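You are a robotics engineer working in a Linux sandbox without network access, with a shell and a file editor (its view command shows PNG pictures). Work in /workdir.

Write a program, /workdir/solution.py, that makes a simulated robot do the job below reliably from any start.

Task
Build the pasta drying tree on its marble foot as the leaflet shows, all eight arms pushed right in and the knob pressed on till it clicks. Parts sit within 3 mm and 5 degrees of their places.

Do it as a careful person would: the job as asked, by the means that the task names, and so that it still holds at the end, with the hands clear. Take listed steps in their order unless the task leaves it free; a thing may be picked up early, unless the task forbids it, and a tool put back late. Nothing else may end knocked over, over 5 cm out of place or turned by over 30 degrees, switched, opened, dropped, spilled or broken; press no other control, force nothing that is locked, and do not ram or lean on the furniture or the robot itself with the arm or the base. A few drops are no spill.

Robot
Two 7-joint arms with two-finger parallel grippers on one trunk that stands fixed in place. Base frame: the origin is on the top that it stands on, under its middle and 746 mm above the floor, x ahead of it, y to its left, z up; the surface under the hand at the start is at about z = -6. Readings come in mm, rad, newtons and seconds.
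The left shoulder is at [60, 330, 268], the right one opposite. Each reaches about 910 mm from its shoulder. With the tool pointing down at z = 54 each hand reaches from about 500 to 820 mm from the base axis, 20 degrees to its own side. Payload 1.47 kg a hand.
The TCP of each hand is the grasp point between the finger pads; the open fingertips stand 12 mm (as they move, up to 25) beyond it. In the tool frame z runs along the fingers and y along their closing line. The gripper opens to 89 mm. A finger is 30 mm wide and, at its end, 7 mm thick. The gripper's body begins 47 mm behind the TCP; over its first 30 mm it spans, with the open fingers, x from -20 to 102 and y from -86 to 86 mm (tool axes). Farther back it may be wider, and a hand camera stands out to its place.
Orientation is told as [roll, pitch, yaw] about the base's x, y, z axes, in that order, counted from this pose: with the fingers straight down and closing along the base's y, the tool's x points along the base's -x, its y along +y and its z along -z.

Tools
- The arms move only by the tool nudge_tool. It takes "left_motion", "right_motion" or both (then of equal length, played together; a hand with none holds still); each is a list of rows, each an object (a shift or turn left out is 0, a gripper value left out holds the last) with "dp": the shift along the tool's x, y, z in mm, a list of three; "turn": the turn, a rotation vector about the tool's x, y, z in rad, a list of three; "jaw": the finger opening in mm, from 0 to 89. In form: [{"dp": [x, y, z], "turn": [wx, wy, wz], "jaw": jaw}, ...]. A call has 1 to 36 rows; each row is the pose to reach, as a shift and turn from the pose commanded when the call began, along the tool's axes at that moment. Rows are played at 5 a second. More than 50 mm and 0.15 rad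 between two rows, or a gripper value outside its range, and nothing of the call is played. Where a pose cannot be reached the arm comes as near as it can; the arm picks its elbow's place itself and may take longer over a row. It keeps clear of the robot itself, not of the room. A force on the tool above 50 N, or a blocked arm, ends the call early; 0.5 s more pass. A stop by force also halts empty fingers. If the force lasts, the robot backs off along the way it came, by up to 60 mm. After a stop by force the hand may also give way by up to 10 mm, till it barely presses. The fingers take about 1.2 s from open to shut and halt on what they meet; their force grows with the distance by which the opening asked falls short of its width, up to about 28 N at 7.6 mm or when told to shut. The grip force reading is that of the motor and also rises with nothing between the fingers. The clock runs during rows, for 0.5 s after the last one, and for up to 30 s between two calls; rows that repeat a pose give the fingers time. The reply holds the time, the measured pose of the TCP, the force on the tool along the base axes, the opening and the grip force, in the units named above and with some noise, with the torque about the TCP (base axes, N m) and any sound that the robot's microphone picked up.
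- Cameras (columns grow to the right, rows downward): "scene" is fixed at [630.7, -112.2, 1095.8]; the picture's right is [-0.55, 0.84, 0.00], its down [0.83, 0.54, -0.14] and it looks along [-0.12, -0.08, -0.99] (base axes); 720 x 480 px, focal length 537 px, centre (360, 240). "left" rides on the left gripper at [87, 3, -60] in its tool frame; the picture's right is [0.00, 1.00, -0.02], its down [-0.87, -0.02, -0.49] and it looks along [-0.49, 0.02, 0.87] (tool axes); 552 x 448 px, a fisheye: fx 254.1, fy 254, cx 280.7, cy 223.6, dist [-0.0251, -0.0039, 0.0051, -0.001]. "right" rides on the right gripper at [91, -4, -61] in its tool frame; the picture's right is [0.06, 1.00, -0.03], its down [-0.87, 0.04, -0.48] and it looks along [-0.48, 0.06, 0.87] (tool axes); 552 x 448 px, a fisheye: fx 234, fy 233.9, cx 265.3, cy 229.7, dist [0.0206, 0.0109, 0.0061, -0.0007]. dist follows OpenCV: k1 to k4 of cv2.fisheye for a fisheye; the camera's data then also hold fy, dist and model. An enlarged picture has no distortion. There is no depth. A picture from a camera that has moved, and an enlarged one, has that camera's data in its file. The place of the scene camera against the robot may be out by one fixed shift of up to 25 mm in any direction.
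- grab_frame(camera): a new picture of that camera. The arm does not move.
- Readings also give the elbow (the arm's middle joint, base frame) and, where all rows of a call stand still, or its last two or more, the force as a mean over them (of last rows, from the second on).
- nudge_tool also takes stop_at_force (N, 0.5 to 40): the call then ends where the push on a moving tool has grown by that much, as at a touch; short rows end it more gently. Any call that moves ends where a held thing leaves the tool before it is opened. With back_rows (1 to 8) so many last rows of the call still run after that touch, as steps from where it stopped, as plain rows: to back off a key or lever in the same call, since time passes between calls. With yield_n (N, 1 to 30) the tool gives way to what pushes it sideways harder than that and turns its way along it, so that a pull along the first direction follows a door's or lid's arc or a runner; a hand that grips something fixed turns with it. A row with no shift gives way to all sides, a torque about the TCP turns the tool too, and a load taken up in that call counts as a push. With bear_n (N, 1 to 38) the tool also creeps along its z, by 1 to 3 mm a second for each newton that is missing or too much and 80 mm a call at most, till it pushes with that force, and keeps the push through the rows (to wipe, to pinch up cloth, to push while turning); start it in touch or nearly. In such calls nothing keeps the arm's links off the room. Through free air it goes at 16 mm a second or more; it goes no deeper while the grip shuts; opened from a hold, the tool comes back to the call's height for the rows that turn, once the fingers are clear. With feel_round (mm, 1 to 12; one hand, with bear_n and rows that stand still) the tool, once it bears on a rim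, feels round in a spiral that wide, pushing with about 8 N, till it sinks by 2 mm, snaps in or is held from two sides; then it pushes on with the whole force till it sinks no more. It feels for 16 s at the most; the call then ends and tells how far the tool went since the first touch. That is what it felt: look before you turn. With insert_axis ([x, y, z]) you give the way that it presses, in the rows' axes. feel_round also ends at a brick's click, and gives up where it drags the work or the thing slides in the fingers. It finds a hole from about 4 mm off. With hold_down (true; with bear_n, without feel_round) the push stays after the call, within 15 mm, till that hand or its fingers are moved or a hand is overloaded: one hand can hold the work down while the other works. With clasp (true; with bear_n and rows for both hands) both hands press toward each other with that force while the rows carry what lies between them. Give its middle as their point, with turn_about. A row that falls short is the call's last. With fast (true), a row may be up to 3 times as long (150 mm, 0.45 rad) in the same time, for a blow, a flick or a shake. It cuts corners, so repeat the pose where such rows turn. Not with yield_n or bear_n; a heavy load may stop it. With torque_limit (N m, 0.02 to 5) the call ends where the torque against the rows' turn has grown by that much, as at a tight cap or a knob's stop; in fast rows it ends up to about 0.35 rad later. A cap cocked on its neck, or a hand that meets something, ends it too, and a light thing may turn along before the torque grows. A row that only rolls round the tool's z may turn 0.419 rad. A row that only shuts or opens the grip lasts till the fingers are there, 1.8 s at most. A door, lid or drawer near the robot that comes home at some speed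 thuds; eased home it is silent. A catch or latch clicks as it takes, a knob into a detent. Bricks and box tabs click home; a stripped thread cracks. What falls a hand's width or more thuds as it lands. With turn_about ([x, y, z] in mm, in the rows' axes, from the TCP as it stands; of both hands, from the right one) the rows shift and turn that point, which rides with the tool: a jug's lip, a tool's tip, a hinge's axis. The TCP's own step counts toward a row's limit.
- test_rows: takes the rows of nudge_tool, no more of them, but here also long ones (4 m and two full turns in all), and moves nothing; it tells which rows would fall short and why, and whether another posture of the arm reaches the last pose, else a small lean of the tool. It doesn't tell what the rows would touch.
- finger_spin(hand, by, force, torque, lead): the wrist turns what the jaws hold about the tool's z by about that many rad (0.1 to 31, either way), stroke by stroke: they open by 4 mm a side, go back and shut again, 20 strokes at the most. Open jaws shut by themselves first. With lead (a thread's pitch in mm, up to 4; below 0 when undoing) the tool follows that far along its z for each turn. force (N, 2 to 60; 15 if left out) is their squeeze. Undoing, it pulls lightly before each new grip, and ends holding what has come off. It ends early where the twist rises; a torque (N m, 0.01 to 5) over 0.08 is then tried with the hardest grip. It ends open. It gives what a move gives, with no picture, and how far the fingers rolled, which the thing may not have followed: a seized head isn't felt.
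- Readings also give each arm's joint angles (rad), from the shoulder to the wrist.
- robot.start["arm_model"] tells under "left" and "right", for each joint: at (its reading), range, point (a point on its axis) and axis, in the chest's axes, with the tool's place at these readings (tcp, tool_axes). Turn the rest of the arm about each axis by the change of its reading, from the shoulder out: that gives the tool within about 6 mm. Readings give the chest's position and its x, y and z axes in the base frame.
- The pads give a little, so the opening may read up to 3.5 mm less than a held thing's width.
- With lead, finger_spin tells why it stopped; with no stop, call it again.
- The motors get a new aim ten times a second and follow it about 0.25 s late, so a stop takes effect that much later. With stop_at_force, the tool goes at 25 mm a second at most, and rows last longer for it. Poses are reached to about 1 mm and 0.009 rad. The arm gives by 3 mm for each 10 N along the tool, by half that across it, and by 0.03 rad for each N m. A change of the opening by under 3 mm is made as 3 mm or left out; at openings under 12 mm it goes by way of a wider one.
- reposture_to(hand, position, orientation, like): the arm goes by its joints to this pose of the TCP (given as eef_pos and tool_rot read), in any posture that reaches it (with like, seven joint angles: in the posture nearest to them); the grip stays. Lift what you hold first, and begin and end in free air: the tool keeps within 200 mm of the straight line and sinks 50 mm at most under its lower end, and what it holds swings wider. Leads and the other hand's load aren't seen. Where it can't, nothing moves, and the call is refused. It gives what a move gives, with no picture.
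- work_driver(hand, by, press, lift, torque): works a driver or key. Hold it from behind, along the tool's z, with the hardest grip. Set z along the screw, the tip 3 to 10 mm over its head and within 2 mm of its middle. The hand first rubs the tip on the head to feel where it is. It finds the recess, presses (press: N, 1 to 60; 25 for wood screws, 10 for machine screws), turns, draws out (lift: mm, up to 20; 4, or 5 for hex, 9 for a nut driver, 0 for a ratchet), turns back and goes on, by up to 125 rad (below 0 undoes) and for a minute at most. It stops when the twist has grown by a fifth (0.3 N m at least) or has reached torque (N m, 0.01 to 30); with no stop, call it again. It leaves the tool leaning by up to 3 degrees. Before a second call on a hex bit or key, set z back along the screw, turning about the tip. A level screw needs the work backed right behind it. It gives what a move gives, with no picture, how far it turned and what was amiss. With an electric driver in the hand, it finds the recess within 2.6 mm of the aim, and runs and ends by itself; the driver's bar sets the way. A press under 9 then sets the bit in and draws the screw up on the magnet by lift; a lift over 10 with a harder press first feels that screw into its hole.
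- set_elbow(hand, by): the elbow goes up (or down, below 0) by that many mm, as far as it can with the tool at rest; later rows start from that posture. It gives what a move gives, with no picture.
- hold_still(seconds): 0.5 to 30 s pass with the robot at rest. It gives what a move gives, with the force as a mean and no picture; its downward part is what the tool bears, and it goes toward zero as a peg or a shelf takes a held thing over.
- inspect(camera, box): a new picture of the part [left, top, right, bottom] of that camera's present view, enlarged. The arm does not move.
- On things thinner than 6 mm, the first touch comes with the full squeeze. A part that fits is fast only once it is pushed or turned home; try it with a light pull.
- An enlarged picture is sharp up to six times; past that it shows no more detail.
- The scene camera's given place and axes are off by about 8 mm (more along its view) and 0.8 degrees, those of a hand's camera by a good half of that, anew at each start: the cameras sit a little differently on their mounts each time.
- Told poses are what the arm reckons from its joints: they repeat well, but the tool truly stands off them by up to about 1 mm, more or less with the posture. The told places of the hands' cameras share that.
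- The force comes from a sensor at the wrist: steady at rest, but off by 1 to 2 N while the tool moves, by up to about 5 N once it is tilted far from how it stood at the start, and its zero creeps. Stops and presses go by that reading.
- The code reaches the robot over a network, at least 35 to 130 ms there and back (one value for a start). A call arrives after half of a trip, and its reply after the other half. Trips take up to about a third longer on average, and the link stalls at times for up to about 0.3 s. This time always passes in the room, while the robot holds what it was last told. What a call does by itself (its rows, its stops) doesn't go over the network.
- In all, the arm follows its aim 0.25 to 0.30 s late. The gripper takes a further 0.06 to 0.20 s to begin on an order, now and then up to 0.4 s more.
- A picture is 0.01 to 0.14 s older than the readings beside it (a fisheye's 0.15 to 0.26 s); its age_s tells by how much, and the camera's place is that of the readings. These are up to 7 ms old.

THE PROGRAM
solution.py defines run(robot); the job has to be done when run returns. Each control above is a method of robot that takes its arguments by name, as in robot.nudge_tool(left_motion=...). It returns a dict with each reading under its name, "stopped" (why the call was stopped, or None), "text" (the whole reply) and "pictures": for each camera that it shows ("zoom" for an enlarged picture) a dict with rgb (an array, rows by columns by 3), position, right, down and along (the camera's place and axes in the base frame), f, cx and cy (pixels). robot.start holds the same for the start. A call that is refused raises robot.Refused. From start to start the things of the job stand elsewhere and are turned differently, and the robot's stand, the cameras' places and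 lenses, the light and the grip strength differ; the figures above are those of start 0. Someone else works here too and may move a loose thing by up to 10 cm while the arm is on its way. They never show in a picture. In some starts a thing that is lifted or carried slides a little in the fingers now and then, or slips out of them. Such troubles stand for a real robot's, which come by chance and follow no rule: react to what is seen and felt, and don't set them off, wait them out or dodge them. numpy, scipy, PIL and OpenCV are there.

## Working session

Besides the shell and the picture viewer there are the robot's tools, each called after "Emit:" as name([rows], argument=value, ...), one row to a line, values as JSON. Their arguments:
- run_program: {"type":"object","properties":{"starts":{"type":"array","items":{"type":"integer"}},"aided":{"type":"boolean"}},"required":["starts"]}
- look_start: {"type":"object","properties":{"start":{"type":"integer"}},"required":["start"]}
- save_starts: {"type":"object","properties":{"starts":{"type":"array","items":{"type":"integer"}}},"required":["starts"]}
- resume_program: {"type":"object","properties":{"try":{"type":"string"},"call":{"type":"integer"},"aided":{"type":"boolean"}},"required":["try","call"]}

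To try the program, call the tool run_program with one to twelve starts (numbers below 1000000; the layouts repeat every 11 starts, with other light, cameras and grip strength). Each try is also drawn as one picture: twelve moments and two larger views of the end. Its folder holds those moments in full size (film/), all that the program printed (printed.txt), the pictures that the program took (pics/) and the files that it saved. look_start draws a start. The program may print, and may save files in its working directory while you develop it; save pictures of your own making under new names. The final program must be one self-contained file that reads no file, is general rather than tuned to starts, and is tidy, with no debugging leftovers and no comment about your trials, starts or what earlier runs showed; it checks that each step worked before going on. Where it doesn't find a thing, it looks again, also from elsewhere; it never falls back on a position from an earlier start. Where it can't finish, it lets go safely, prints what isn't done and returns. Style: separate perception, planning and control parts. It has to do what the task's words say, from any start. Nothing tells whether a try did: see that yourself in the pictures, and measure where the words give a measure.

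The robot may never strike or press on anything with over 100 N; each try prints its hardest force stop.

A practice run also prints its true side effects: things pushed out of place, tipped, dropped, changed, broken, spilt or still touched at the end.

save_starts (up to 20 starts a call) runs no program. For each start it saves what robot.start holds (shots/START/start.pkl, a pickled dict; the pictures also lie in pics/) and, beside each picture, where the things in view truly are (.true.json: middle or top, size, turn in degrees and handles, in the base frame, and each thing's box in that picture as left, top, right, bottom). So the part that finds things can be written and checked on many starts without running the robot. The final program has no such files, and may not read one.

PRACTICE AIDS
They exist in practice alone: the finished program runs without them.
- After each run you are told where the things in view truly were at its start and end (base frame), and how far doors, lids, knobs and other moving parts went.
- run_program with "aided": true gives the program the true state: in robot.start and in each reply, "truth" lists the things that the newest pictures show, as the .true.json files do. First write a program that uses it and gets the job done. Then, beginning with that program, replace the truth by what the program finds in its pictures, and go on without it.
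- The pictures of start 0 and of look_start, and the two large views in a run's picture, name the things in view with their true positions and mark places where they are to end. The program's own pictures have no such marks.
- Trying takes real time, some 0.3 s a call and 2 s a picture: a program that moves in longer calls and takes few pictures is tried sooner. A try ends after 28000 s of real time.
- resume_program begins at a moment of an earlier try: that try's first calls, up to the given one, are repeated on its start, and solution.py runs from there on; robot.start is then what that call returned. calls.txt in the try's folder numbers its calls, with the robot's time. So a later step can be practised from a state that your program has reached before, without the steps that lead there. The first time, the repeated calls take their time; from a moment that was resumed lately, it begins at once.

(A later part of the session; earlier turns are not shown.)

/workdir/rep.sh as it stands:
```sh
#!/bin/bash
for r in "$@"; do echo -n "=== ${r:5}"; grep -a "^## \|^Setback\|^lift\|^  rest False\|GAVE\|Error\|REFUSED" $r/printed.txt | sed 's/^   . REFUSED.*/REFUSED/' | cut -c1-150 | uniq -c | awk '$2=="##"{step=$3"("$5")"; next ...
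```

```bash
cd /workdir && sed -n 1,345p src/c_planning.py
```

```text
# ======================================================================================
# Planning
# ======================================================================================

# Balls that cover the right arm as it points straight up: link, x and y from its base axis, z, radius.
# The left arm is its mirror image.
ARM_BALLS = np.array([
    (0, 0, 0, 30, 80), (0, 0, 0, 100, 72), (1, 0, 0, 160, 61), (1, 0, -14, 215, 61),
    (1, 0, -26, 268, 65), (2, 0, 70, 268, 62), (2, 0, 80, 335, 44), (2, 0, 50, 385, 46),
    (2, 0, 10, 425, 48), (2, 0, 0, 470, 48), (3, 15, 0, 515, 48), (3, 52, 0, 561, 50),
    (4, 52, -72, 561, 48), (4, 20, -68, 610, 42), (4, -10, -38, 660, 44), (4, -25, -5, 705, 44),
    (5, -25, 0, 750, 44), (5, -25, 30, 795, 42), (5, -25, 68, 845, 32), (5, -25, 58, 903, 44),
    (6, -25, 0, 903, 48), (6, -65, 0, 908, 42), (6, -101, 0, 908, 44), (6, -101, 0, 950, 42),
    (7, -101, 0, 995, 42)], float)
COLUMN_BALLS, UPPER_ARM_BALLS, WRIST_BALL = 5, 10, 19
# The robot's camera mast, as rods: one end, the other end, radius.
MAST = np.array([(-4, 0, 112, -46, 0, 256, 12), (-46, 0, 256, -89, 0, 447, 16), (-89, 0, 447, -90, 0, 700, 24),
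                 (-80, 0, 740, -80, 0, 800, 70), (0, 0, 0, 0, 0, 55, 44), (-100, 12, 106, 63, 12, 106, 5),
                 (-100, -12, 106, 63, -12, 106, 5)], float)
CLUTTER = 28.0              # height of the things that lie about on the table
HEADROOM = 290.0            # above this, things that stand beside the work are out of the way
MARGIN, AMPLE = 10.0, 40.0  # least clearance, and one beyond which more is of no use
EASY = 118.0                # a mark that is good enough where both hands work side by side
ALIKE = 0.35                # postures that differ by less need no planned way between them
SWINGS = (0.0, 0.6, -0.6, 1.2, -1.2)
# For each joint: the middle and half the width of its comfortable range, and the cost of a radian beyond.
COMFORT = np.array([(0, 0.4, 0, 0, 0, 0, 0), (1.4, 1.2, 0, 0, 0, 0, 0), (12, 15, 6, 0, 0, 0, 1)])
OTHER = {"left": "right", "right": "left"}
OPENING = {"post": 55.0, "head": 50.0, "dowel": 18.0, "knob": 50.0}     # of the jaws, to take a part
LEAST_BITE = 2.2            # of the fingertips beyond a dowel's axis
TURN_LAG = 5 * DEG          # by which the tree lags behind the hand that turns it
PEEPING = 56.0              # opening of the jaws, to see a part between them
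# Grips on a dowel: how far out from its middle, lean (below 0: the camera is on the side of its tip)
# and roll in degrees, cost.
DOWEL_GRIPS = [(18, 20, 0, 0), (30, 20, 0, 4), (18, 27, 0, 5), (6, 27, 0, 8), (45, 5, 0, 5)]
UNUSUAL_DOWEL_GRIPS = [(along, lean, roll, cost + 0.9 * abs(roll)) for roll in (0, 10, -10, 18, -18, 26, -26)
                       for along, lean, cost in ((14, 20, 3), (30, 13, 7), (31, 7, 9), (55, 0, 10), (68, 10, 8),
                                                 (30, -35, 20), (68, -16, 16))]


class ArmModel:
    """Kinematics and shape of one arm. Postures come in rows of seven joint angles."""

    def __init__(self, start, hand, camera):
        model = start["arm_model"][hand]
        chest = np.eye(4)
        chest[:3, :3], chest[:3, 3] = np.array(start["chest axes"]).T, start["chest position"]
        self.at = np.array(model["at"], float)
        self.low, self.high = np.array(model["range"], float).T
        self.points = apply(chest, model["point"])
        self.axes = unit(np.array(model["axis"], float)) @ chest[:3, :3].T
        self.twists = np.zeros((7, 4, 4))
        for twist, point, direction in zip(self.twists, self.points, self.axes):
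            twist[:3, :3] = np.cross(np.eye(3), direction)
            twist[:3, 3] = np.cross(point, direction)
        self.tool_at = chest @ pose(model["tcp"], Rotation.from_matrix(np.array(model["tool_axes"]).T).as_rotvec())
        self.base = self.points[0] * [1, 1, 0]
        self.sense = np.sign(self.axes[0, 2])
        self.camera = camera
        upright = self.links(np.zeros((1, 7)))[0]
        self.tool_upright = upright[7] @ self.tool_at
        self.ball_links = ARM_BALLS[:, 0].astype(int)
        places = self.base + ARM_BALLS[:, 1:4] * [1, self.sense, 1]
        self.ball_places = np.array([np.r_[apply(inverse(upright[link]), place), 1]
                                     for link, place in zip(self.ball_links, places)])

    def links(self, Q):
        change = (Q - self.at)[:, :, None, None]
        steps = np.eye(4) + np.sin(change) * self.twists + (1 - np.cos(change)) * (self.twists @ self.twists)
        frames = [np.broadcast_to(np.eye(4), (len(Q), 4, 4))]
        for k in range(7):
            frames.append(frames[-1] @ steps[:, k])
        return np.stack(frames, 1)

    def tool(self, Q):
        return self.links(Q)[:, 7] @ self.tool_at

    def follow(self, goals, Q, keep_swing=False, rounds=14):
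        """The postures in which the arm ends if it goes to the goals by the least joint motion,
        and whether it gets there."""
        Q = np.array(Q, float)
        for _ in range(rounds):
            links = self.links(Q)
            tool = links[:, 7] @ self.tool_at
            twist = np.cross(tool[:, :3, :3], goals[:, :3, :3], axis=1).sum(2) / 2
            error = np.hstack([(origin(goals) - origin(tool)) / 300, twist])
            if np.abs(error).max() < 1e-4:
                break
            axes = np.einsum("nkij,kj->nki", links[:, :7, :3, :3], self.axes)
            points = np.einsum("nkij,kj->nki", links[:, :7, :3, :3], self.points) + origin(links[:, :7])
            rates = np.concatenate([np.cross(axes, origin(tool)[:, None] - points) / 300, axes], 2)
            if keep_swing:
                rates[:, 2] = 0
            gram = rates.transpose(0, 2, 1) @ rates + 1e-3 * np.eye(6)
            step = (rates @ np.linalg.solve(gram, error[..., None]))[..., 0]
            Q += step / np.maximum(1, np.abs(step).max(1, keepdims=True) / 0.4)
        facing = np.einsum("nij,nij->n", tool[:, :3, :3], goals[:, :3, :3]) > 2.9
        return Q, facing & (np.abs(error).max(1) < 2e-3)

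    def solve(self, goals, swing):
        """Elbow-up postures for the goals, with the upper arm rolled by swing."""
        wrist = origin(goals) - 247 * axis(goals) - self.points[1]
        out = np.maximum(np.hypot(wrist[:, 0], wrist[:, 1]) - 76, 40)
        span = np.clip(np.hypot(out, wrist[:, 2]), 150, 635)
        upper, lower = 298.0, 351.0
        Q = np.zeros((len(goals), 7))
        Q[:, 1] = (np.arctan2(out, wrist[:, 2]) - 0.18
                   - np.arccos((upper ** 2 + span ** 2 - lower ** 2) / (2 * upper * span)))
        Q[:, 3] = 0.40 + np.arccos((span ** 2 - upper ** 2 - lower ** 2) / (2 * upper * lower))
        Q[:, 0], Q[:, 2] = self.sense * (bearing(wrist) - 0.8 * swing), self.sense * swing
        rest = (np.linalg.inv(self.links(Q)[:, 7] @ self.tool_at @ inverse(self.tool_upright))
                @ goals @ inverse(self.tool_upright))
        Q[:, 4] = self.sense * np.arctan2(rest[:, 1, 2], rest[:, 0, 2])
        Q[:, 5] = np.arccos(np.clip(rest[:, 2, 2], -1, 1))
        Q[:, 6] = self.sense * np.arctan2(rest[:, 2, 1], -rest[:, 2, 0])
        Q, reached = self.follow(goals, Q, keep_swing=True)
        Q[:, ::2] = wrap(Q[:, ::2])
        return Q, reached

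    def freedom(self, Q):
        """How far the joints are from their stops, a stretched elbow and a straight wrist."""
        stops = np.minimum(Q - self.low, self.high - Q).min(1)
        return np.minimum(stops, np.minimum(Q[:, 3] - 0.6, np.abs(Q[:, 5]) - 0.1))

    def balls(self, Q, jaw, load=(), fingers=True):
        """Centres (for each posture) and radii of balls that cover the arm, the hand and its load."""
        body = origin(self.camera) - 22 * axis(self.camera)
        hand = [(-37, 0, -92, 23), (-37, 0, -110, 23), (*body, 26), (62, 0, -112, 22)]
        for side in (-1, 1):
            hand += [(0, 22 * side, -74, 33), (0, 17 * side, -105, 36), (0, 13 * side, -135, 38),
                     (0, side * (39 + 0.37 * jaw), -42 - 0.28 * jaw, 16), (0, side * (jaw / 2 + 6), -25, 17)]
        if fingers:
            hand += [(0, side * (jaw / 2 + 4), z, 16) for side in (-1, 1) for z in (-5, 12)]
        hand = np.array(hand + list(load), float)
        links = self.links(Q)
        on_arm = np.einsum("nkij,kj->nki", links[:, self.ball_links, :3], self.ball_places)
        tool = links[:, 7] @ self.tool_at
        on_hand = np.einsum("nij,kj->nki", tool[:, :3, :3], hand[:, :3]) + origin(tool)[:, None]
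        return np.concatenate([on_arm, on_hand], 1), np.r_[ARM_BALLS[:, 4], hand[:, 3]]


def rod_gaps(centres, radii, rods):
    """For each posture, the least gap between its balls and the rods."""
    start, along = rods[:, :3], rods[:, 3:6] - rods[:, :3]
    points = centres.reshape(-1, 3)
    length = (along ** 2).sum(1) + 1e-9
    onto = points @ along.T - (start * along).sum(1)
    share = np.clip(onto / length, 0, 1)
    square = (points ** 2).sum(1)[:, None] - 2 * points @ start.T + (start ** 2).sum(1)
    gaps = np.sqrt(np.maximum(square - share * (2 * onto - share * length), 0)) - rods[:, 6]
    return (gaps.min(1).reshape(centres.shape[:2]) - radii).min(1)


def beyond_hull(corners, points):
    """How far points are outside the convex hull of some corners, seen from above."""
    faces = ConvexHull(corners).equations
    return (points[..., :2] @ faces[:, :2].T + faces[:, 2]).max(-1)


def apart(posture, other):
    """A distance between postures in which joints count by how far they move the arm."""
    return np.linalg.norm((posture - other) * [1, 1, 0.8, 0.8, 0.5, 0.5, 0.25], axis=-1)


def find_route(start, goal, vias, free):
    """Grows branches of free postures from both ends toward the vias till two can be joined, and cuts
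    the corners off the route so found. Gives its postures after the start, or None."""
    def line(a, b):
        return np.linspace(a, b, int(apart(a, b) / 0.018) + 3)

    def nearest(tree, posture):
        return tree[apart(np.array([branch[-1] for branch in tree]), posture).argmin()]

    def grown(branch, via):
        steps = line(branch[-1], via)
        return branch + [steps[max(0, np.logical_and.accumulate(free(steps)).sum() - 2)]]

    def pruned(route):
        far = next(k for k in range(len(route) - 1, 0, -1) if k == 1 or free(line(route[0], route[k])).all())
        return [route[far]] + (pruned(route[far:]) if far < len(route) - 1 else [])

    if free(line(start, goal)).all():
        return [goal]
    from_start, from_goal = [[start]], [[goal]]
    for via in vias[free(vias)]:
        for tree in (from_start, from_goal):
            tree.append(grown(nearest(tree, via), via))
            first, last = nearest(from_start, tree[-1][-1]), nearest(from_goal, tree[-1][-1])
            if free(line(first[-1], last[-1])).all():
                return pruned(first + last[::-1])
    return None


def load_balls(kind, held, scale):
    """Balls in the tool's frame that cover a part with the pose `held` in that frame."""
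    shape = {"post": [(z, 20) for z in range(-75, 76, 25)], "dowel": [(z, 10) for z in range(-72, 73, 16)],
             "head": [(15, 22), (40, 42)], "knob": [(14, 19)]}[kind]
    return [(*apply(held, UP * z * scale), radius * scale) for z, radius in shape]


def bite(held):
    """How far the fingertips reach beyond the axis of a dowel with this pose in the tool's frame."""
    slope = held[2, 2] / held[0, 2]
    return FINGERTIP - held[2, 3] + held[0, 3] * slope + 8 * abs(slope)


@dataclass
class Choice:
    """A way to do something: the hand, its tool poses in turn, the posture for each, and a mark."""
    mark: float
    hand: str = None
    poses: np.ndarray = None
    postures: np.ndarray = None
    option: object = None


def best(choices):
    return max(choices, key=lambda choice: choice.mark, default=Choice(-np.inf))


def handiest(choices, postures):
    """The best choice, given that it is a bother to move an arm far from its present posture."""
    return max(choices, key=lambda choice: choice.mark - 8 * apart(choice.postures[0], postures[choice.hand]))


def ranked(choices):
    return sorted((choice for choice in choices if choice.mark > 0), key=lambda choice: -choice.mark)


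class Planner:
    """Chooses postures and paths that keep clear of the robot, the tree and the room."""

    def __init__(self, world, arms):
        self.world, self.arms = world, arms
        self.random = np.random.default_rng(0)
        self.rest = {}
        self.way_back = {hand: np.zeros((0, 7)) for hand in arms}
        self.balked = []            # hands and postures that they have failed to reach
        for hand, arm in arms.items():
            self.rest[hand] = arm.solve(tool_pose(arm.base + [370, 0.08 * arm.base[1], 370], 0)[None], 0.0)[0][0]

    def obstacles(self, without=None):
        world, s = self.world, self.world.scale
        rods = list(MAST)
        if without != "head":
            rods += [(*world.on_axis(head, 30), *world.on_axis(head, 42), 42 * s) for head in world.loose["head"]]
        if world.post_stands and without != "tree":
            rods.append((*origin(world.foot), *world.on_axis(world.foot, 150), 19 * s))
        if world.head is not None and without != "tree":
            rods.append((*world.on_axis(world.head, 36), *world.on_axis(world.head, 42), 42 * s))
            for hole in world.filled:
                dowel = world.seat(hole)
                rods.append((*world.on_axis(dowel, -60), *world.on_axis(dowel, 78), 8 * s))
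        return np.array(rods)

    def arm_rods(self, hand, posture, jaw=40.0, load=()):
        centres, radii = self.arms[hand].balls(posture[None], jaw, load)
        return np.column_stack([centres[0], centres[0], radii])

    def parked(self, hand):
        return self.arm_rods(hand, self.rest[hand])

    def room_gaps(self, centres, radii):
        """Only the space over and just around the parts counts as free. It widens with height."""
        bases = [(x, 0.92 * arm.base[1]) for arm in self.arms.values() for x in (0, 110)]
        parked = [(x, 0.92 * arm.base[1]) for arm in self.arms.values() for x in (-80, 430)]
        height = centres[..., 2] - self.world.table
        low = np.minimum(80 + 0.45 * height, 185) - beyond_hull(bases + self.world.outline, centres)
        high = np.minimum(185 - beyond_hull(bases + parked + self.world.outline, centres), height - HEADROOM + MARGIN)
        return (np.maximum(low, high) - radii).min(1)

    def gaps(self, hand, Q, rods, jaw, load=(), fingers=True):
        """For each posture, an arm's clearance from itself, the rods, the table and the room."""
        centres, radii = self.arms[hand].balls(Q, jaw, load, fingers)
        own = np.linalg.norm(centres[:, WRIST_BALL:, None] - centres[:, None, :UPPER_ARM_BALLS], axis=-1)
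        own = (own - radii[WRIST_BALL:, None] - radii[:UPPER_ARM_BALLS]).min((1, 2))
        centres, radii = centres[:, COLUMN_BALLS:], radii[COLUMN_BALLS:]
        table = (centres[..., 2] - radii).min(1) - self.world.table - CLUTTER
        return np.column_stack([own, rod_gaps(centres, radii, rods), MARGIN + 15 * table,
                                MARGIN + 2 * (self.room_gaps(centres, radii) - MARGIN)])

    def rate(self, hand, options, jaw, rods=None, without=None, swings=SWINGS, fingers=False):
        """Marks for options, each (tool poses in turn, cost, tag). A mark below 0 rules one out."""
        arm = self.arms[hand]
        if not options:
            return []
        if rods is None:
            rods = self.parked(OTHER[hand])
        rods = np.vstack([self.obstacles(without), rods])
        poses = np.repeat(np.array([option[0] for option in options]), len(swings), 0)
        swing = np.tile(swings, len(options))
        postures = np.zeros(poses.shape[:2] + (7,))
        room = np.full(len(poses), AMPLE)
        alive = np.arange(len(poses))
        for k, opening in enumerate(np.broadcast_to(jaw, poses.shape[1])):
            Q, reached = (arm.follow(poses[alive, k], postures[alive, k - 1]) if k
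                          else arm.solve(poses[:, 0], swing))
            postures[alive, k] = Q
            gap = np.minimum(self.gaps(hand, Q, rods, opening, fingers=fingers).min(1), 130 * arm.freedom(Q))
            room[alive] = np.where(reached, np.minimum(room[alive], gap), -np.inf)
            alive = alive[room[alive] >= MARGIN]
            if not len(alive):
                break
        cost = np.repeat([option[1] for option in options], len(swings))
        cost = cost + np.maximum(0, np.abs(postures[:, 0] - COMFORT[0]) - COMFORT[1]) @ COMFORT[2]
        cost += sum(20 * (apart(postures[:, 0], posture) < 0.2) for side, posture in self.balked if side == hand)
        marks = np.where(room >= MARGIN, 100 + room - cost, -np.inf)
        picks = marks.reshape(len(options), -1).argmax(1) + len(swings) * np.arange(len(options))
        return [Choice(marks[n], hand, poses[n], postures[n], option[2]) for n, option in zip(picks, options)]

    def vias(self, hand, start, goal, spread):
        """Random postures by which a way from start to goal may lead, those of the least detour first."""
        arm, random = self.arms[hand], self.random
        seeds = start + np.clip(random.uniform(-0.4, 1.4, (200, 1)), 0, 1) * (goal - start)
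        seeds[::2, 6] = random.uniform(*sorted([start[6], goal[6]]), 100)
        tools = arm.tool(seeds)
        tools[:, :2, 3] += random.normal(0, spread, (200, 2)) * random.uniform(0, 1, (200, 1))
        tools[:, 2, 3] += (400 - tools[:, 2, 3]) * random.uniform(0, 1, 200)
        raised = seeds + random.normal(0, spread / 400, (200, 7))
        raised[:, 1:6] += (self.rest[hand] - seeds)[:, 1:6] * random.uniform(0, 1.1, (200, 1))
        vias = np.vstack([arm.follow(tools, seeds, rounds=5)[0], raised, self.rest[hand]])
        vias = vias[arm.freedom(vias) > 0.05]
        return vias[np.argsort(apart(vias, start) + apart(vias, goal))]

    def path(self, hand, start, goal, rods, jaw, load=(), margins=MARGIN * np.array([2, 1, 1, 0.3, 0.3])):
        """Postures that lead from start to goal along straight lines in joint space, or None."""
        gaps = partial(self.gaps, hand, rods=np.vstack([self.obstacles(), rods]), jaw=jaw, load=load)
        ends = np.array([start, goal])
        at_ends = gaps(ends)

        def free(Q, margin):
            near_ends = at_ends - 3 + 20 * apart(Q[:, None], ends)[..., None]
            return np.all(gaps(Q) >= np.minimum(margin, near_ends.min(1)), 1)

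        for margin, spread in zip(margins, (60, 100, 200, 150, 300)):
            vias = self.vias(hand, start, goal, spread)
            if margin <= MARGIN:
                vias = np.vstack([self.way_back[hand], vias])
            route = find_route(start, goal, vias, partial(free, margin=margin))
            if route:
                self.way_back[hand] = np.array([start, *route])[::-1]
                return route
        return None
```

```bash
cd /workdir && sed -n 346,722p src/c_planning.py
```

```text
    def is_open(self, choice, jaw, rods):
        """Whether a roomy way leads from an arm's rest to where a choice begins."""
        return bool(self.path(choice.hand, self.rest[choice.hand], choice.postures[0], rods, jaw, margins=[2 * MARGIN] * 2))


class Tactics:
    """The ways to do each step of the job, and the best of them."""

    def __init__(self, world, planner):
        self.world, self.planner = world, planner

    def vantages(self, hand, target, distance, leans=(-30,), rolls=(0,)):
        """Ways to aim a hand's camera at a point, the best first."""
        camera = self.planner.arms[hand].camera
        options = []
        for azimuth, lean, roll in itertools.product(range(0, 360, 30), leans, rolls):
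            tool = tool_pose(target, azimuth * DEG, lean * DEG, roll * DEG)
            options.append(([tool @ pose(-apply(camera, UP * distance))], 0, None))
        return ranked(self.planner.rate(hand, options, 70, swings=SWINGS[:3], fingers=True))

    def calibration_tour(self, hand):
        """Looks at the foot from near and far, with the hand turned in as different ways as the arm easily allows."""
        def vantages(distances):
            for distance in distances:
                choices = self.vantages(hand, origin(self.world.foot), distance, (-45, -25, 5), (-22, 0, 22))
                if len(choices) >= 12:
                    break
            return [choice for choice in choices if choice.mark > choices[0].mark - 18]

        def novelty(choice):
            handy = np.abs(choice.postures[0] - tour[0].postures[0]).max() < 1.7
            turns = [turn_of(inverse(choice.poses[0]) @ other.poses[0]) for other in tour]
            return handy * np.linalg.norm(np.multiply(turns, [1, 1, 0.6]), axis=1).min()

        near, far = vantages((180, 215, 250)), vantages((360, 320))
        tour = near[:1]
        for choices in (near, near, far, far) if near and far else ():
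            tour.append(max(choices, key=novelty))
        return sorted(tour, key=lambda choice: choice.postures[0, 6])

    def step_aside(self, hand, posture, jaw):
        """A free step across a hand's view, in the tool's frame, for a second look; None if there is none."""
        planner, arm = self.planner, self.planner.arms[hand]
        steps = np.array([pose([0, side, -back]) for side in (55, -55, 35, -35) for back in (0, 25)])
        Q, reached = arm.follow(arm.tool(posture[None]) @ steps, np.tile(posture, (len(steps), 1)))
        rods = np.vstack([planner.obstacles(), planner.parked(OTHER[hand])])
        room = np.minimum(planner.gaps(hand, Q, rods, jaw).min(1), 130 * arm.freedom(Q))
        room = np.where(reached, np.minimum(room, 2 * MARGIN), 0)
        return steps[room.argmax()] if room.max() > MARGIN else None

    def site(self):
        """The place among the parts, nearest to the foot, at which both hands have room to work on the tree."""
        world, s = self.world, self.world.scale
        here = origin(world.foot)
        shifts = np.array([r * heading(a) for r in range(0, 240, 6) for a in np.arange(36) * 10 * DEG])
        places = (here + shifts)[:, :2]
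        crown = (DISC_RADIUS + DOWEL_LENGTH - HOLE_DEPTH) * s
        lack = np.maximum(0, crown + 65 - np.linalg.norm(places, axis=1))
        lack += 3 * np.maximum(0, beyond_hull(world.outline, places) + 0.6 * FOOT_RADIUS)
        for arm in self.planner.arms.values():
            reach = np.linalg.norm(places - arm.base[:2], axis=1)
            lack += np.maximum(0, 330 - reach) + np.maximum(0, reach - 560)
        things = [(world.on_axis(part, z)[:2], radius) for kind, radius, heights in
                  (("head", 45, [0]), ("knob", 20, [0]), ("dowel", 35, [-65, 0, 65]))
                  for part in world.loose[kind] for z in heights]
        for place, radius in things:
            least = min(FOOT_RADIUS * s + radius + 8, np.linalg.norm(here[:2] - place))
            for share in (0.5, 1.0):
                lack += 5 * np.maximum(0, least - np.linalg.norm((here + share * shifts)[:, :2] - place, axis=1))
        return shifted(world.foot, shifts[np.argmin(3 * lack + np.linalg.norm(shifts, axis=1))])

    def stand(self):
        """The foot's pose at the site, turned so that the first dowel has a hole within easy reach."""
        world, site = self.world, self.site()
        grasp, _, taken = self.grasps("dowel", pose_along(UP * (world.table + REST_HEIGHT), X))[0]
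        with world.supposing(head=site @ pose(UP * (POST_LENGTH - 2 * TENON_LENGTH) * world.scale)):
            marks = np.array([[self.fitting(hand, hole, inverse(grasp) @ taken)[0].mark
                               for hole in (np.arange(24) + 0.5) / 3] for hand in OTHER])
        marks = np.clip(np.minimum(marks, np.roll(marks, 1, 1)).max(0), 0, EASY).reshape(4, 6).max(0)
        steps = max(range(-3, 3), key=lambda k: marks[k] - 2 * abs(k))
        return site @ pose(turn=UP * steps * 15 * DEG)

    def grasps(self, kind, part, unusual=False):
        """Tool poses that hold a loose part, each with a cost and the part's pose as it is taken."""
        world = self.world

        def at(point, azimuth, lean, lowest, roll=0.0):
            tool = tool_pose(point, azimuth, lean, roll)
            below = FINGERTIP * abs(tool[2, 2]) + 15 * abs(tool[2, 0]) + (OPENING[kind] / 2 + 7) * abs(tool[2, 1])
            return backed(tool, (lowest + below - point[2]) / abs(tool[2, 2]))

        if kind == "head":
            lowest = world.on_axis(part, DISC_TOP)[2] + 1.5
            return [(at(world.on_axis(part, 60), azimuth * DEG, lean * DEG, lowest), 2 * abs(lean), part)
                    for azimuth in range(0, 360, 30) for lean in ((10, -10, 18, -18) if unusual else (0,))]
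        if kind == "knob":
            return [(at(world.on_axis(part, 12), azimuth * DEG, lean * DEG, part[2, 3] + 4), 0.4 * abs(lean), part)
                    for azimuth in range(0, 360, 30) for lean in ((20, -20, 35, -35, -50) if unusual else (0,))]
        found = []
        for end in (1, -1):
            taken = pose_along(origin(part), end * axis(part))
            azimuth = bearing(axis(taken))
            if kind == "post":
                found += [(at(world.on_axis(taken, 12), azimuth + np.pi, -lean * DEG, origin(part)[2] - 10),
                           abs(lean - 45), taken) for lean in ((55, 35) if unusual else (45,))]
                continue
            for along, lean, roll, cost in UNUSUAL_DOWEL_GRIPS if unusual else DOWEL_GRIPS:
                point, flip = world.on_axis(taken, along), -1 if lean < 0 else 1
                grasp = at(point, bearing(flip * axis(taken)), lean * DEG - flip * np.arcsin(axis(taken)[2]),
                           max(point[2] - 9.5 - 0.25 * abs(roll), world.table + 1), roll * DEG)
                depth = bite(inverse(grasp) @ taken)
                on_rail = along > RAIL_SPAN / 2 - 20 and point[2] - world.table > 12
                if depth > LEAST_BITE + 1:
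                    cost += 2 * max(0, 7 - depth) + 12 * on_rail + 7 * self.crowding(grasp, part)
                    found.append((grasp, cost, taken @ pose(turn=UP * flip * roll * DEG)))
        return found

    def crowding(self, grasp, dowel):
        """How deep the backs of the open fingers would cut into the other dowels."""
        world = self.world
        points = [world.on_axis(other, z) for other in world.loose["dowel"] if not same_place(other, dowel)
                  for z in range(-78, 79, 4)]
        points = apply(inverse(grasp), np.reshape(points, (-1, 3)))
        points[:, :2] = np.abs(points[:, :2])
        corners = np.array([(15, 7, FINGERTIP), (15, 14, 15)]) + Y * OPENING["dowel"] / 2
        gaps = np.linalg.norm(np.maximum(points[:, None] - corners, 0), axis=-1)
        return (DOWEL_RADIUS * world.scale + 0.5 - gaps).max(initial=0)

    def futility(self, tool):
        """The cost of trying again where, or just as, it has been tried in vain."""
        changes = [inverse(tool) @ other for other in self.world.futile]
        return sum((12 + 18 * (np.linalg.norm(turn_of(change)) < 9 * DEG)) * (np.linalg.norm(origin(change)) < 16)
                   for change in changes)

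    @staticmethod
    def approach(kind, grasp):
        """Tool poses to look at a part, to stand over it and to grip it."""
        over = shifted(grasp, UP * 24) if kind == "dowel" else backed(shifted(grasp, UP * 10), 28)
        return [over @ pose([0, np.clip(-170 * grasp[2, 1], -30, 30), -60]), over, grasp]

    def takings(self, kind, part, hands):
        """Ways to take a part, the best first. The option of each is the part's pose in the hand."""
        choices, jaws = [], [PEEPING, OPENING[kind], OPENING[kind]]
        for unusual in (False, True):
            options = [(self.approach(kind, grasp), cost + self.futility(grasp), inverse(grasp) @ taken)
                       for grasp, cost, taken in self.grasps(kind, part, unusual)]
            choices += [choice for hand in hands
                        for choice in self.planner.rate(hand, options, jaws, without=kind)]
            usable = ranked(choices)
            if kind == "dowel" and self.is_jammed(part):
                usable = self.with_pinning(usable[:8], part)
            if best(usable).mark > 122:
                break
        return usable

    def mounting(self, hand, kind, held):
        """The way to bring the post, head or knob down onto its place: over it, home, and what may follow."""
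        world, s = self.world, self.world.scale
        grip = inverse(held)
        options = []
        if kind == "post":
            for k in range(4):
                home = world.foot @ pose(UP * (POST_LENGTH / 2 - TENON_LENGTH) * s, UP * k * np.pi / 2) @ grip
                moved = world.stand @ inverse(world.foot) @ home
                options.append(([shifted(home, UP * 60), home, moved, backed(moved, 70)], 0, None))
        elif kind == "head":
            top = world.foot @ pose(UP * (POST_LENGTH - 2 * TENON_LENGTH) * s)
            for k, other in itertools.product(range(8), (np.pi / 4, -np.pi / 4)):
                home = top @ pose(turn=UP * k * np.pi / 4) @ grip
                options.append(([shifted(home, UP * 60), home, turned(home, origin(top), other)], 0, other))
        else:
            for k in range(12):
                home = pose(world.on_axis(world.head, NECK_TOP), UP * k * np.pi / 6) @ grip
                options.append(([shifted(home, UP * 50), home], 0, None))
        return best(self.planner.rate(hand, options, OPENING[kind], without="tree"))

    def taking(self, kind, part, hands=tuple(OTHER), like=None):
        """The best way to take a part from which it can also be put in its place. One that is like an
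        earlier choice has the edge."""
        def mark(choice):
            alike = like and like.hand == choice.hand and np.abs(like.postures[0] - choice.postures[0]).max() < ALIKE
            return choice.mark + 12 * bool(alike)

        choices = sorted(self.takings(kind, part, hands), key=mark, reverse=True)[:12]
        for least in (112, 0):
            for choice in choices:
                if kind == "dowel":
                    sequel = best(self.fitting(choice.hand, hole, choice.option)[0] for hole in self.open_holes())
                else:
                    sequel = self.mounting(choice.hand, kind, choice.option)
                if sequel.mark > least:
                    return choice
        return Choice(-np.inf)

    def mates(self, dowel):
        """Where the other dowels of a dowel's rest lie, or have lain."""
        world = self.world
        gone = [seen for seen in world.seen_dowels if not any(same_place(seen, loose) for loose in world.loose["dowel"])]
        return [other for other in world.loose["dowel"] + gone if other[2, 3] - world.table > 9
                and np.linalg.norm(origin(other) - origin(dowel)) < 150 and not same_place(other, dowel)]

    def splay(self, dowel):
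        """How much farther a dowel is from its mates at the rail on its z side than at the other."""
        ends = [self.world.on_axis(dowel, z) for z in (-RAIL_SPAN / 2, RAIL_SPAN / 2)]
        return np.median([np.diff(np.abs(apply(inverse(mate), ends)[:, 1])) for mate in self.mates(dowel)] or [0])

    def has_stuck(self, dowel):
        return any(same_place(dowel, other) for other in self.world.stuck)

    def is_jammed(self, dowel):
        """A dowel that lies level but askew on its rest is likely to be jammed between the lugs."""
        level = abs(dowel[2, 2]) < 2.5 * DEG and dowel[2, 3] - self.world.table > 12
        return self.has_stuck(dowel) or (level and 8 < abs(self.splay(dowel)) < 30)

    def unhooking(self, dowel):
        """Moves that free a jammed dowel: the end that splays out rises, then the other."""
        pinched, free = (self.world.on_axis(dowel, np.copysign(RAIL_SPAN / 2, self.splay(dowel)) * side) for side in (-1, 1))
        hinge = 7 * DEG * unit(np.cross(free - pinched, UP))
        first = pose(pinched, hinge) @ pose(-pinched)
        return [first, first @ pose(free, -hinge) @ pose(-free)]

    def pinning(self, taking, dowel):
        """The way for the other hand to hold down a dowel's rest: by another dowel on it, or by a rail."""
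        world, options = self.world, []
        for mate in self.mates(dowel):
            points = ([world.on_axis(mate, z) + UP * DOWEL_RADIUS for z in (-30, 0, 30)]
                      if any(mate is loose for loose in world.loose["dowel"]) else
                      [world.on_axis(mate, z) for z in (-RAIL_SPAN / 2, RAIL_SPAN / 2)])
            for point, quarter, lean, roll in itertools.product(points, range(4), (-45, -25, 0, 15), (-32, 0, 32)):
                tool = tool_pose(point, bearing(axis(mate)) + quarter * np.pi / 2, lean * DEG, roll * DEG)
                tool = tool @ pose([*np.clip(4 * tool[2, :2], -1, 1) * [13, 5], -FINGERTIP])
                cost = np.linalg.norm(point - origin(dowel)) / 6 + (abs(lean) + abs(roll)) / 15 + self.futility(tool)
                options.append(([backed(shifted(tool, UP * 70), 90), shifted(tool, UP * 25), tool], cost - 15, None))
        rods = np.vstack([self.planner.arm_rods(taking.hand, posture, 18) for posture in taking.postures[1:]])
        choices = ranked(self.planner.rate(OTHER[taking.hand], options, 0, rods, swings=SWINGS[:3]))
        return next((choice for choice in choices[:2] if self.planner.is_open(choice, 0, rods)), Choice(-np.inf))

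    def with_pinning(self, takings, dowel):
        """Ways to take a jammed dowel, marked down where the other hand can't well hold its rest."""
        choices, unpinned = [], -np.inf if self.has_stuck(dowel) else 60
        for taking in takings:
            if taking.mark > best(choices).mark + 5:
                mark = min(taking.mark, max(self.pinning(taking, dowel).mark, unpinned))
                choices.append(replace(taking, mark=mark))
        return ranked(choices)

    def knob_is_handy(self, knob):
        """Whether the knob is still easy to get at with arms all round the tree."""
        with self.world.supposing(filled=np.arange(0, 8, 0.25)):
            choice = self.taking("knob", knob)
            return choice.mark > 100 and self.planner.is_open(choice, PEEPING, self.planner.parked(OTHER[choice.hand]))

    def free_spots(self, kind):
        """Places among the things on the table where a part could lie, the roomiest and clearest of the tree first."""
        world = self.world
        outline, foot = np.array(world.outline), origin(world.foot)
        spots = np.array(list(itertools.product(*map(np.arange, outline.min(0), outline.max(0), (30, 30)), [world.table])))
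        rods = [(*foot, *foot, FOOT_RADIUS * world.scale + 10), (0, 0, 0, 0, 0, 0, 130)]
        rods += [(*arm.base, *arm.base, 150) for arm in self.planner.arms.values()]
        rods += [(*world.on_axis(part, -70), *world.on_axis(part, 70), 45) for part in world.seen_dowels]
        rods += [(*origin(part), *origin(part), 60) for other in ("head", "knob") for part in world.loose[other]]
        room = np.minimum(15 - beyond_hull(outline, spots), rod_gaps(spots[:, None], 0, np.array(rods)))
        lack = np.maximum(0, {"post": 100, "head": 50, "dowel": 90, "knob": 25}[kind] - room)
        return spots[np.argsort(12 * lack + np.abs(np.linalg.norm(spots - foot, axis=1) - 310))]

    def putting(self, hand, kind, held):
        """The way to lay a part on a free spot from which it is easily taken. The option is its pose there."""
        height = {"post": POST_WIDTH / 2, "dowel": DOWEL_RADIUS}.get(kind, 0) * self.world.scale
        choices = []
        for spot in self.free_spots(kind)[:150]:
            parts = [pose_along(spot + UP * height, heading(azimuth)) if kind in LONG else pose(spot, UP * azimuth)
                     for azimuth in np.arange(12) * np.pi / 6]
            options = [([backed(shifted(part @ inverse(held), UP * 25), 45), part @ inverse(held)], 0, part)
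                       for part in parts]
            choice = best(self.planner.rate(hand, options, OPENING[kind]))
            if choice.mark > 115 and (kind != "knob" or self.knob_is_handy(choice.option)):
                return choice
            choices += ranked([choice])
        return best(choices[:3])

    def from_above(self, height, jaw, postures):
        """The way to bring fingertips down the head's axis to this height, best from near an arm's present posture."""
        place = self.world.on_axis(self.world.head, height) + UP * FINGERTIP
        options = [([tool_pose(place + UP * rise, azimuth * DEG) for rise in (65, 0)], 0, None)
                   for azimuth in range(0, 360, 30)]
        return handiest([choice for hand in OTHER for choice in self.planner.rate(hand, options, jaw, without="tree")],
                        postures)

    def neck_grip(self, azimuth):
        return tool_pose(self.world.on_axis(self.world.head, DISC_TOP) + UP * (FINGERTIP + 2), azimuth)

    def push_pose(self, dowel):
        """The tool pose in which the side of the shut fingers touches this dowel's outer end."""
        end = self.world.on_axis(dowel, DOWEL_LENGTH / 2)
        return backed(tool_pose(end + 15 * axis(dowel), bearing(axis(dowel)), -np.arcsin(axis(dowel)[2])), 3)

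    def fitting(self, hand, hole, held=None):
        """Ways for one hand to fit the dowel that it holds, or else only to push the one in the hole, and
        for the other hand to hold the head by its neck."""
        seat = self.world.seat(hole)
        pushing = [self.push_pose(seat @ pose(UP * out)) for out in (22, 0)]
        carried = ([shifted(pushing[0], UP * 50)] if held is None else
                   [seat @ pose(UP * out) @ inverse(held) for out in (70, 10)])
        fits = [self.planner.rate(hand, [(carried + pushing, 0, hole)], 21, without="tree", swings=[swing])[0]
                for swing in SWINGS[:3]]
        return self.with_holder(fits, bearing(axis(seat)) + np.array([85, -85]) * DEG)

    def with_holder(self, choices, azimuths):
        """The best of one hand's choices with the other hand on the head's neck, and the way for that hand."""
        holds = [([shifted(grip, UP * 55), grip], 0, None) for grip in map(self.neck_grip, azimuths)]
        pair = Choice(-np.inf), None
        for choice in ranked(choices):
            if choice.mark > pair[0].mark:
                rods = np.vstack([self.planner.arm_rods(choice.hand, posture, 12) for posture in choice.postures])
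                hold = best(self.planner.rate(OTHER[choice.hand], holds, 36, rods, without="tree"))
                if hold.mark > pair[0].mark:
                    pair = replace(choice, mark=min(choice.mark, hold.mark)), hold
        return pair

    def root_grip(self, hole, side):
        dowel = self.world.seat(hole)
        return backed(tool_pose(self.world.on_axis(dowel, -22), bearing(side * axis(dowel))), 8)

    def turnings(self, holes, angles, hands=tuple(OTHER)):
        """Ways to grip the dowel in one of the holes at its root and to swing it round the post to these angles."""
        options = []
        for hole, side in itertools.product(holes, (1, -1)):
            path = [turned(self.root_grip(hole, side), origin(self.world.head), angle) for angle in angles]
            options.append(([shifted(path[0], UP * 50), *path, shifted(path[-1], UP * 50)], 0, (hole, side)))
        return [choice for hand in hands for choice in self.planner.rate(hand, options, PEEPING, without="tree")]

    def turning(self, angle, hands):
        return best(self.turnings(self.world.filled, np.linspace(0, angle + np.sign(angle) * TURN_LAG, 5), hands))

    def open_holes(self):
        """The holes whose turn it is: first those along the post's faces, then those between."""
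        empty = [hole for hole in range(8) if hole not in self.world.filled]
        return [hole for hole in empty if hole % 2 == 0] or empty

    def next_arm(self):
        """How far to turn the tree first, and which dowel to take then with which hand. A jammed one comes
        first, while there is room for both hands at its rest."""
        world = self.world
        dowels = sorted(world.loose["dowel"], key=lambda dowel: np.linalg.norm((origin(dowel) - origin(world.head))[:2]))

        def offers(dowels, allowance):
            for rank, dowel in enumerate(dowels):
                for taking in self.takings("dowel", dowel, OTHER)[:8] if 4 * rank < allowance() - 3 else ():
                    yield 4 * rank + 100 + AMPLE - taking.mark, taking.hand, taking.option, dowel

        with suppress(Setback):
            return self.best_turn(OTHER, partial(offers, [dowel for dowel in dowels if self.is_jammed(dowel)]))
        return self.best_turn(OTHER, partial(offers, dowels))

    def turn_for(self, hand, held):
        """How far the other hand is to turn the tree for a dowel that is in hand."""
        return self.best_turn([OTHER[hand]], lambda allowance: [(0, hand, held, None)])[0]

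    def best_turn(self, turners, offers):
        """The cheapest turn of the tree, hand and dowel among offers of (cost, hand, pose in it, dowel)."""
        world, head = self.world, self.world.head
        least, plan, unease = 200, None, {}
        for steps in sorted(range(-12, 13), key=abs):
            angle, effort = steps * 15 * DEG, 12 + abs(steps) if steps else 0
            if effort > least - 3 or (steps and self.turning(angle, turners).mark < 0):
                continue
            with world.supposing(head=turned(head, origin(head), angle)):
                for cost, hand, held, dowel in offers(lambda: least - effort):
                    for hole in self.open_holes() if effort + cost < least else ():
                        key = (hand, (3 * hole + steps) % 24, *np.round(turn_of(held), 1), round(held[0, 3] / 10))
                        if key not in unease:
                            unease[key] = 2 * max(0, EASY - self.fitting(hand, hole, held)[0].mark)
                        if effort + cost + unease[key] < least:
                            least, plan = effort + cost + unease[key], (angle, hand, dowel)
        if plan is None:
            raise Setback("no dowel can be brought to a hole")
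        return plan
```

```bash
cd /workdir && for s in 34 35 36 37 38 39 40 41 42 43; do echo -n "$s: "; grep -a "    stops\|    twist" runs/036_start$s/printed.txt | sed 's/ *stops//; s/  */ /g; s/, /,/' | tr '\n' ' '; echo; done; cat src/d_control.py
```

```text
34:  (1,1) [ 4.1 -10.1]  (0,1) [ 3.5 -11.5]  (6,1) [ 2.6 -12.2]  (2,-1) [ 2.5 -11.9]  (3,-1) [ 3.6 -11.7]  (4,-1) [ 3.5 -11.8]  (5,-1) [ 3.6 -11.5]  (7,-1) [ 2.5 -10. ]  twist [ 1.1 -7. ] 
35:  (1,1) [ 4.5 -10.5]  (2,1) [ 3. -12.]  (6,-1) [ 3. -11.9]  (5,-1) [ 3.2 -11.4]  (4,-1) [ 3.5 -11.4]  (3,-1) [ 3.3 -11.3]  (7,1) [ 3.4 -11.6]  (0,1) [ 4.2 -9.4]  twist [ 1. -7.1] 
36:  (3,-1) [ 5.7 -8.2]  (2,-1) [ 2.5 -11.5]  (1,-1) [ 2.4 -11.7]  (0,-1) [ 3.5 -10.7]  (4,1) [ 2.4 -11.7]  (5,1) [ 2.7 -11.1]  (6,1) [ 3.3 -10.4]  (7,-1) [ 3.5 -10.8]  twist [ 0.5 -7.6] 
37:  (5,-1) [ 6. -7.9]  (4,-1) [ 2.1 -11.7]  (3,-1) [ 4. -10.2]  (2,-1) [ 2.2 -11.7]  (6,1) [ 3.2 -10.5]  (7,1) [ 3.1 -10.6]  (0,1) [ 2.9 -10.7]  (1,-1) [ 3.4 -10.5]  twist [ 0.4 -7.6] 
38:  (5,1) [ 5.2 -9.9]  (6,1) [ 2.9 -11.8]  (2,-1) [ 2.8 -12.4]  (1,-1) [ 3.1 -12.2]  (0,-1) [ 3.4 -12. ]  (7,-1) [ 3.6 -11.6]  (3,1) [ 3.1 -11.8]  (4,1) [ 4.1 -10.4]  twist [ 1. -7.1] 
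39:  (0,1) [ 6.7 -7.5]  (7,1) [ 3. -11.2]  (5,1) [ 3.8 -10.7]  (1,-1) [ 3.6 -10.5]  (2,-1) [ 4.4 -10.6]  (3,-1) [ 3.6 -10.9]  (4,-1) [ 3.7 -10.7]  (6,-1) [ 3.5 -10.4]  twist [ 0.5 -7.6] 
40:  (3,1) [ 8.1 -6.9]  (4,1) [ 4.2 -11.1]  (2,1) [ 4.5 -11. ]  (1,1) [ 4. -11.5]  (6,-1) [ 3.5 -11.7]  (7,-1) [ 3. -11.]  (0,-1) [ 4. -11.8]  (5,1) [ 3. -10.7]  twist [ 0.9 -7.6] 
41:  (1,-1) [ 8.4 -5.7]  (0,-1) [ 4.6 -9.8]  (3,1) [ 4.4 -10.3]  (2,1) [ 3.8 -10.3]  (6,-1) [ 4.3 -10.3]  (5,-1) [ 4.1 -10.6]  (4,-1) [ 3.7 -10.3]  (7,1) [ 4.2 -10.7]  twist [ 0.7 -7.2] 
42:  (0,-1) [ 5.3 -8.4]  (1,-1) [ 3.9 -9.8]  (2,-1) [ 2.4 -11.4]  (3,-1) [ 3.2 -10.6]  (7,1) [ 3.1 -11. ]  (6,1) [ 2.6 -11.2]  (5,1) [ 2.7 -11.1]  (4,1) [ 3.1 -10.6]  twist [ 0.9 -7.7] 
43:  (3,-1) [11.2 -3.8]  (4,-1) [ 4.7 -10.1]  (5,-1) [ 4.2 -10.7]  (6,-1) [ 5.8 -8.7]  (7,-1) [ 4.7 -10.2]  (2,1) [ 4.1 -10.7]  (0,1) [ 4.4 -10.7]  (1,1) [ 3.7 -11.4]  twist [ 0.9 -7.2] 

# ======================================================================================
# Control
# ======================================================================================

FINGERS_DOWN = np.diag([-1.0, 1.0, -1.0])
HOP = np.array([0.8, 0.8, 0.8, 0.8, 1.2, 1.2, 2.2])     # most that each joint moves in one call


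class Rig:
    """The robot's controls. Keeps the last readings and the pose that each hand was last told."""

    def __init__(self, robot):
        self.robot, self.reading = robot, robot.start
        self.offset = {hand: np.zeros(3) for hand in OTHER}     # from where a hand reads to where it is
        self.aim = {hand: self.pose(hand) for hand in OTHER}

    def call(self, control, **arguments):
        try:
            reply = getattr(self.robot, control)(**arguments)
        except self.robot.Refused as refusal:
            raise Setback(f"{control} was refused: {refusal}") from refusal
        if "left_eef_pos" in reply:
            self.reading = reply
        return reply

    def pose(self, hand):
        out = pose(self.reading[f"{hand}_eef_pos"] + self.offset[hand])
        out[:3, :3] = Rotation.from_euler("xyz", self.reading[f"{hand}_tool_rot"]).as_matrix() @ FINGERS_DOWN
        return out

    def posture(self, hand):
        return np.array(self.reading[f"{hand}_joint angles"], float)

    def postures(self):
        return {hand: self.posture(hand) for hand in OTHER}

    def opening(self, hand):
        return self.reading[f"{hand}_opening"]

    def force(self, hand):
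        return np.array(self.reading.get(f"{hand}_mean force", self.reading[f"{hand}_wrist_force"]), float)

    def moment(self, hand):
        return np.array(self.reading[f"{hand}_moment"], float)

    def heard(self, *sounds):
        return any(sound in self.reading["text"].partition("heard")[2] for sound in sounds)

    def row(self, hand, goal):
        change = inverse(self.aim[hand]) @ goal
        return {"dp": origin(change).tolist(), "turn": turn_of(change).tolist()}

    def move(self, hand, *goals, step=25.0, jaw=None, guard=None, free=True):
        """Takes a hand through the goals in straight lines, by step mm a row, and lets it settle.
        With guard it stops at that force. Tells whether it got there."""
        rows, last = [], self.aim[hand]
        for goal in goals:
            change = inverse(last) @ goal
            shift, turn = origin(change), turn_of(change)
            count = int(max(np.linalg.norm(shift) / step, np.linalg.norm(turn) / min(0.13, step / 60))) + 1
            count = min(count, 34 // len(goals))
            rows += [self.row(hand, last @ pose(shift * k / count, turn * k / count)) for k in range(1, count + 1)]
            last = goal
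        rows += [rows[-1]] * 2
        if jaw is not None:
            rows = [dict(row, jaw=float(jaw)) for row in rows]
        guarded = {"stop_at_force": guard} if guard else {}
        stopped = self.call("nudge_tool", **{f"{hand}_motion": rows}, **guarded)["stopped"]
        self.aim[hand] = last
        short = np.linalg.norm(origin(self.pose(hand)) - origin(last))
        if stopped or (free and short > 1.2):
            self.aim[hand] = self.pose(hand)
        return not stopped and not (free and short > 4)

    def reach(self, hand, *goals, **manner):
        """A move that has to get there."""
        if not self.move(hand, *goals, **manner):
            raise Setback(f"the {hand} hand was held up ({self.reading['stopped']})")

    def move_both(self, shifts, count=3):
        rows = {f"{hand}_motion": [self.row(hand, shifted(self.aim[hand], shift * min(1, k / count)))
                                   for k in range(1, count + 3)] for hand, shift in shifts.items()}
        stopped = self.call("nudge_tool", **rows)["stopped"]
        for hand, shift in shifts.items():
            self.aim[hand] = self.pose(hand) if stopped else shifted(self.aim[hand], shift)
        return not stopped

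    def twist(self, hand, about, angle, torque):
        """Turns a hand slowly round the upright line through a point till it meets this torque."""
        rows = [self.row(hand, turned(self.aim[hand], about, angle * k / 36)) for k in range(1, 37)]
        self.call("nudge_tool", **{f"{hand}_motion": rows}, torque_limit=torque)
        self.aim[hand] = self.pose(hand)

    def grip(self, hand, jaw):
        self.call("nudge_tool", **{f"{hand}_motion": [{"jaw": float(jaw)}] * 3})
        return self.opening(hand)

    def travel(self, hand, arm, postures, share=1.0):
        """Takes an arm through the postures along straight lines in joint space. Where the robot won't
        go by its joints, the hops get shorter and are at last made by the tool."""
        for goal in postures:
            start = self.posture(hand)
            hops = int(np.abs((goal - start) / (share * HOP)).max()) + 1
            for posture in np.linspace(start, goal, hops + 1)[1:]:
                tool = arm.tool(posture[None])[0]
                angles = Rotation.from_matrix(tool[:3, :3] @ FINGERS_DOWN).as_euler("xyz")
                try:
                    stopped = self.call("reposture_to", hand=hand, position=origin(tool).tolist(),
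                                        orientation=angles.tolist(), like=posture.tolist())["stopped"]
                except Setback:
                    if share == 1:
                        self.travel(hand, arm, [posture], 0.25)
                    else:
                        self.reach(hand, shifted(tool, self.offset[hand]))
                    continue
                self.aim[hand] = self.pose(hand) if stopped else shifted(tool, self.offset[hand])
                if stopped:
                    raise Setback(f"the {hand} arm was stopped ({stopped})")

    def picture(self, hand, box=None):
        if box is None:
            return self.call("grab_frame", camera=hand)["pictures"][hand]
        return self.call("inspect", camera=hand, box=box)["pictures"]["zoom"]
```

```bash
cd /workdir && cat dev/track.py; python3 dev/track.py runs/036_start35 | tail -12 | cut -c1-220; python3 dev/track.py runs/036_start43 | tail -12 | cut -c1-220
```

```text
import pickle,sys,numpy as np
def wrap(a,p): return (a+p/2)%p-p/2
for run in sys.argv[1:]:
    L=pickle.load(open(run+'/log.pkl','rb')); H={}
    for e in L:
        for T,n in [(v['truth'],v['n']) for v in e['views']]+([(e['truth'],999)] if e['f']=='end' else []):
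            h=[t for t in T or [] if t['name']=='round head' and t['centre'][2]>100]
            if not h: continue
            h=h[0]; s=h['size'][2]/77.3
            for d in T:
                if d['name']!='dowel arm': continue
                v=np.array(d['centre'])-h['centre']
                if abs(v[2])>15 or np.hypot(*v[:2])>99*s: continue
                a=np.degrees(np.arctan2(v[1],v[0]))-h['yaw']; k=int(round(a/45))%8
                rec=(int(wrap(d['yaw']-h['yaw'],45)),round(np.degrees((np.diff(d['foot_top_z'])[0]-11*s)/160/s)))
                o=H.setdefault(k,[])
                if not o or max(abs(o[-1][1][0]-rec[0]),abs(o[-1][1][1]-rec[1]))>1 or n==999 and o[-1][0]!=999: o.append((n,rec))
    print(run)
    for k,o in H.items(): print('  ',k,' '.join('%d:%+d/%d'%(n,*r) for n,r in o))
runs/036_start35
   2 199:+0/5 254:+2/5 491:+2/3 650:+0/3 999:+0/3
   6 248:+2/5 639:+0/5 999:+1/5
   0 315:+2/6 672:+0/5 999:+0/5
   4 365:+1/5 711:-1/5 999:+0/5
   1 418:+2/6 661:+0/6 999:+0/6
   7 485:+2/6 685:+0/6 999:+0/6
   5 551:+2/6 626:+0/6 999:+0/6
   3 615:+0/5 696:+2/5 999:+2/5
runs/036_start43
   2 228:+0/6 234:+2/5 275:-2/6 473:+2/5 593:-2/5 868:+0/4 999:+0/4
   0 419:-1/6 999:+0/5
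   4 467:-2/5 891:+0/4 999:+0/4
   6 536:+2/6 878:+0/5 999:+0/5
   7 587:+2/6 759:-2/5 826:+0/5 999:+0/5
   1 691:-2/4 697:+0/4 759:+2/4 999:+2/4
   3 753:-2/5 868:+0/5 999:+0/5
   5 816:-2/5 905:+0/5 999:+0/5
```

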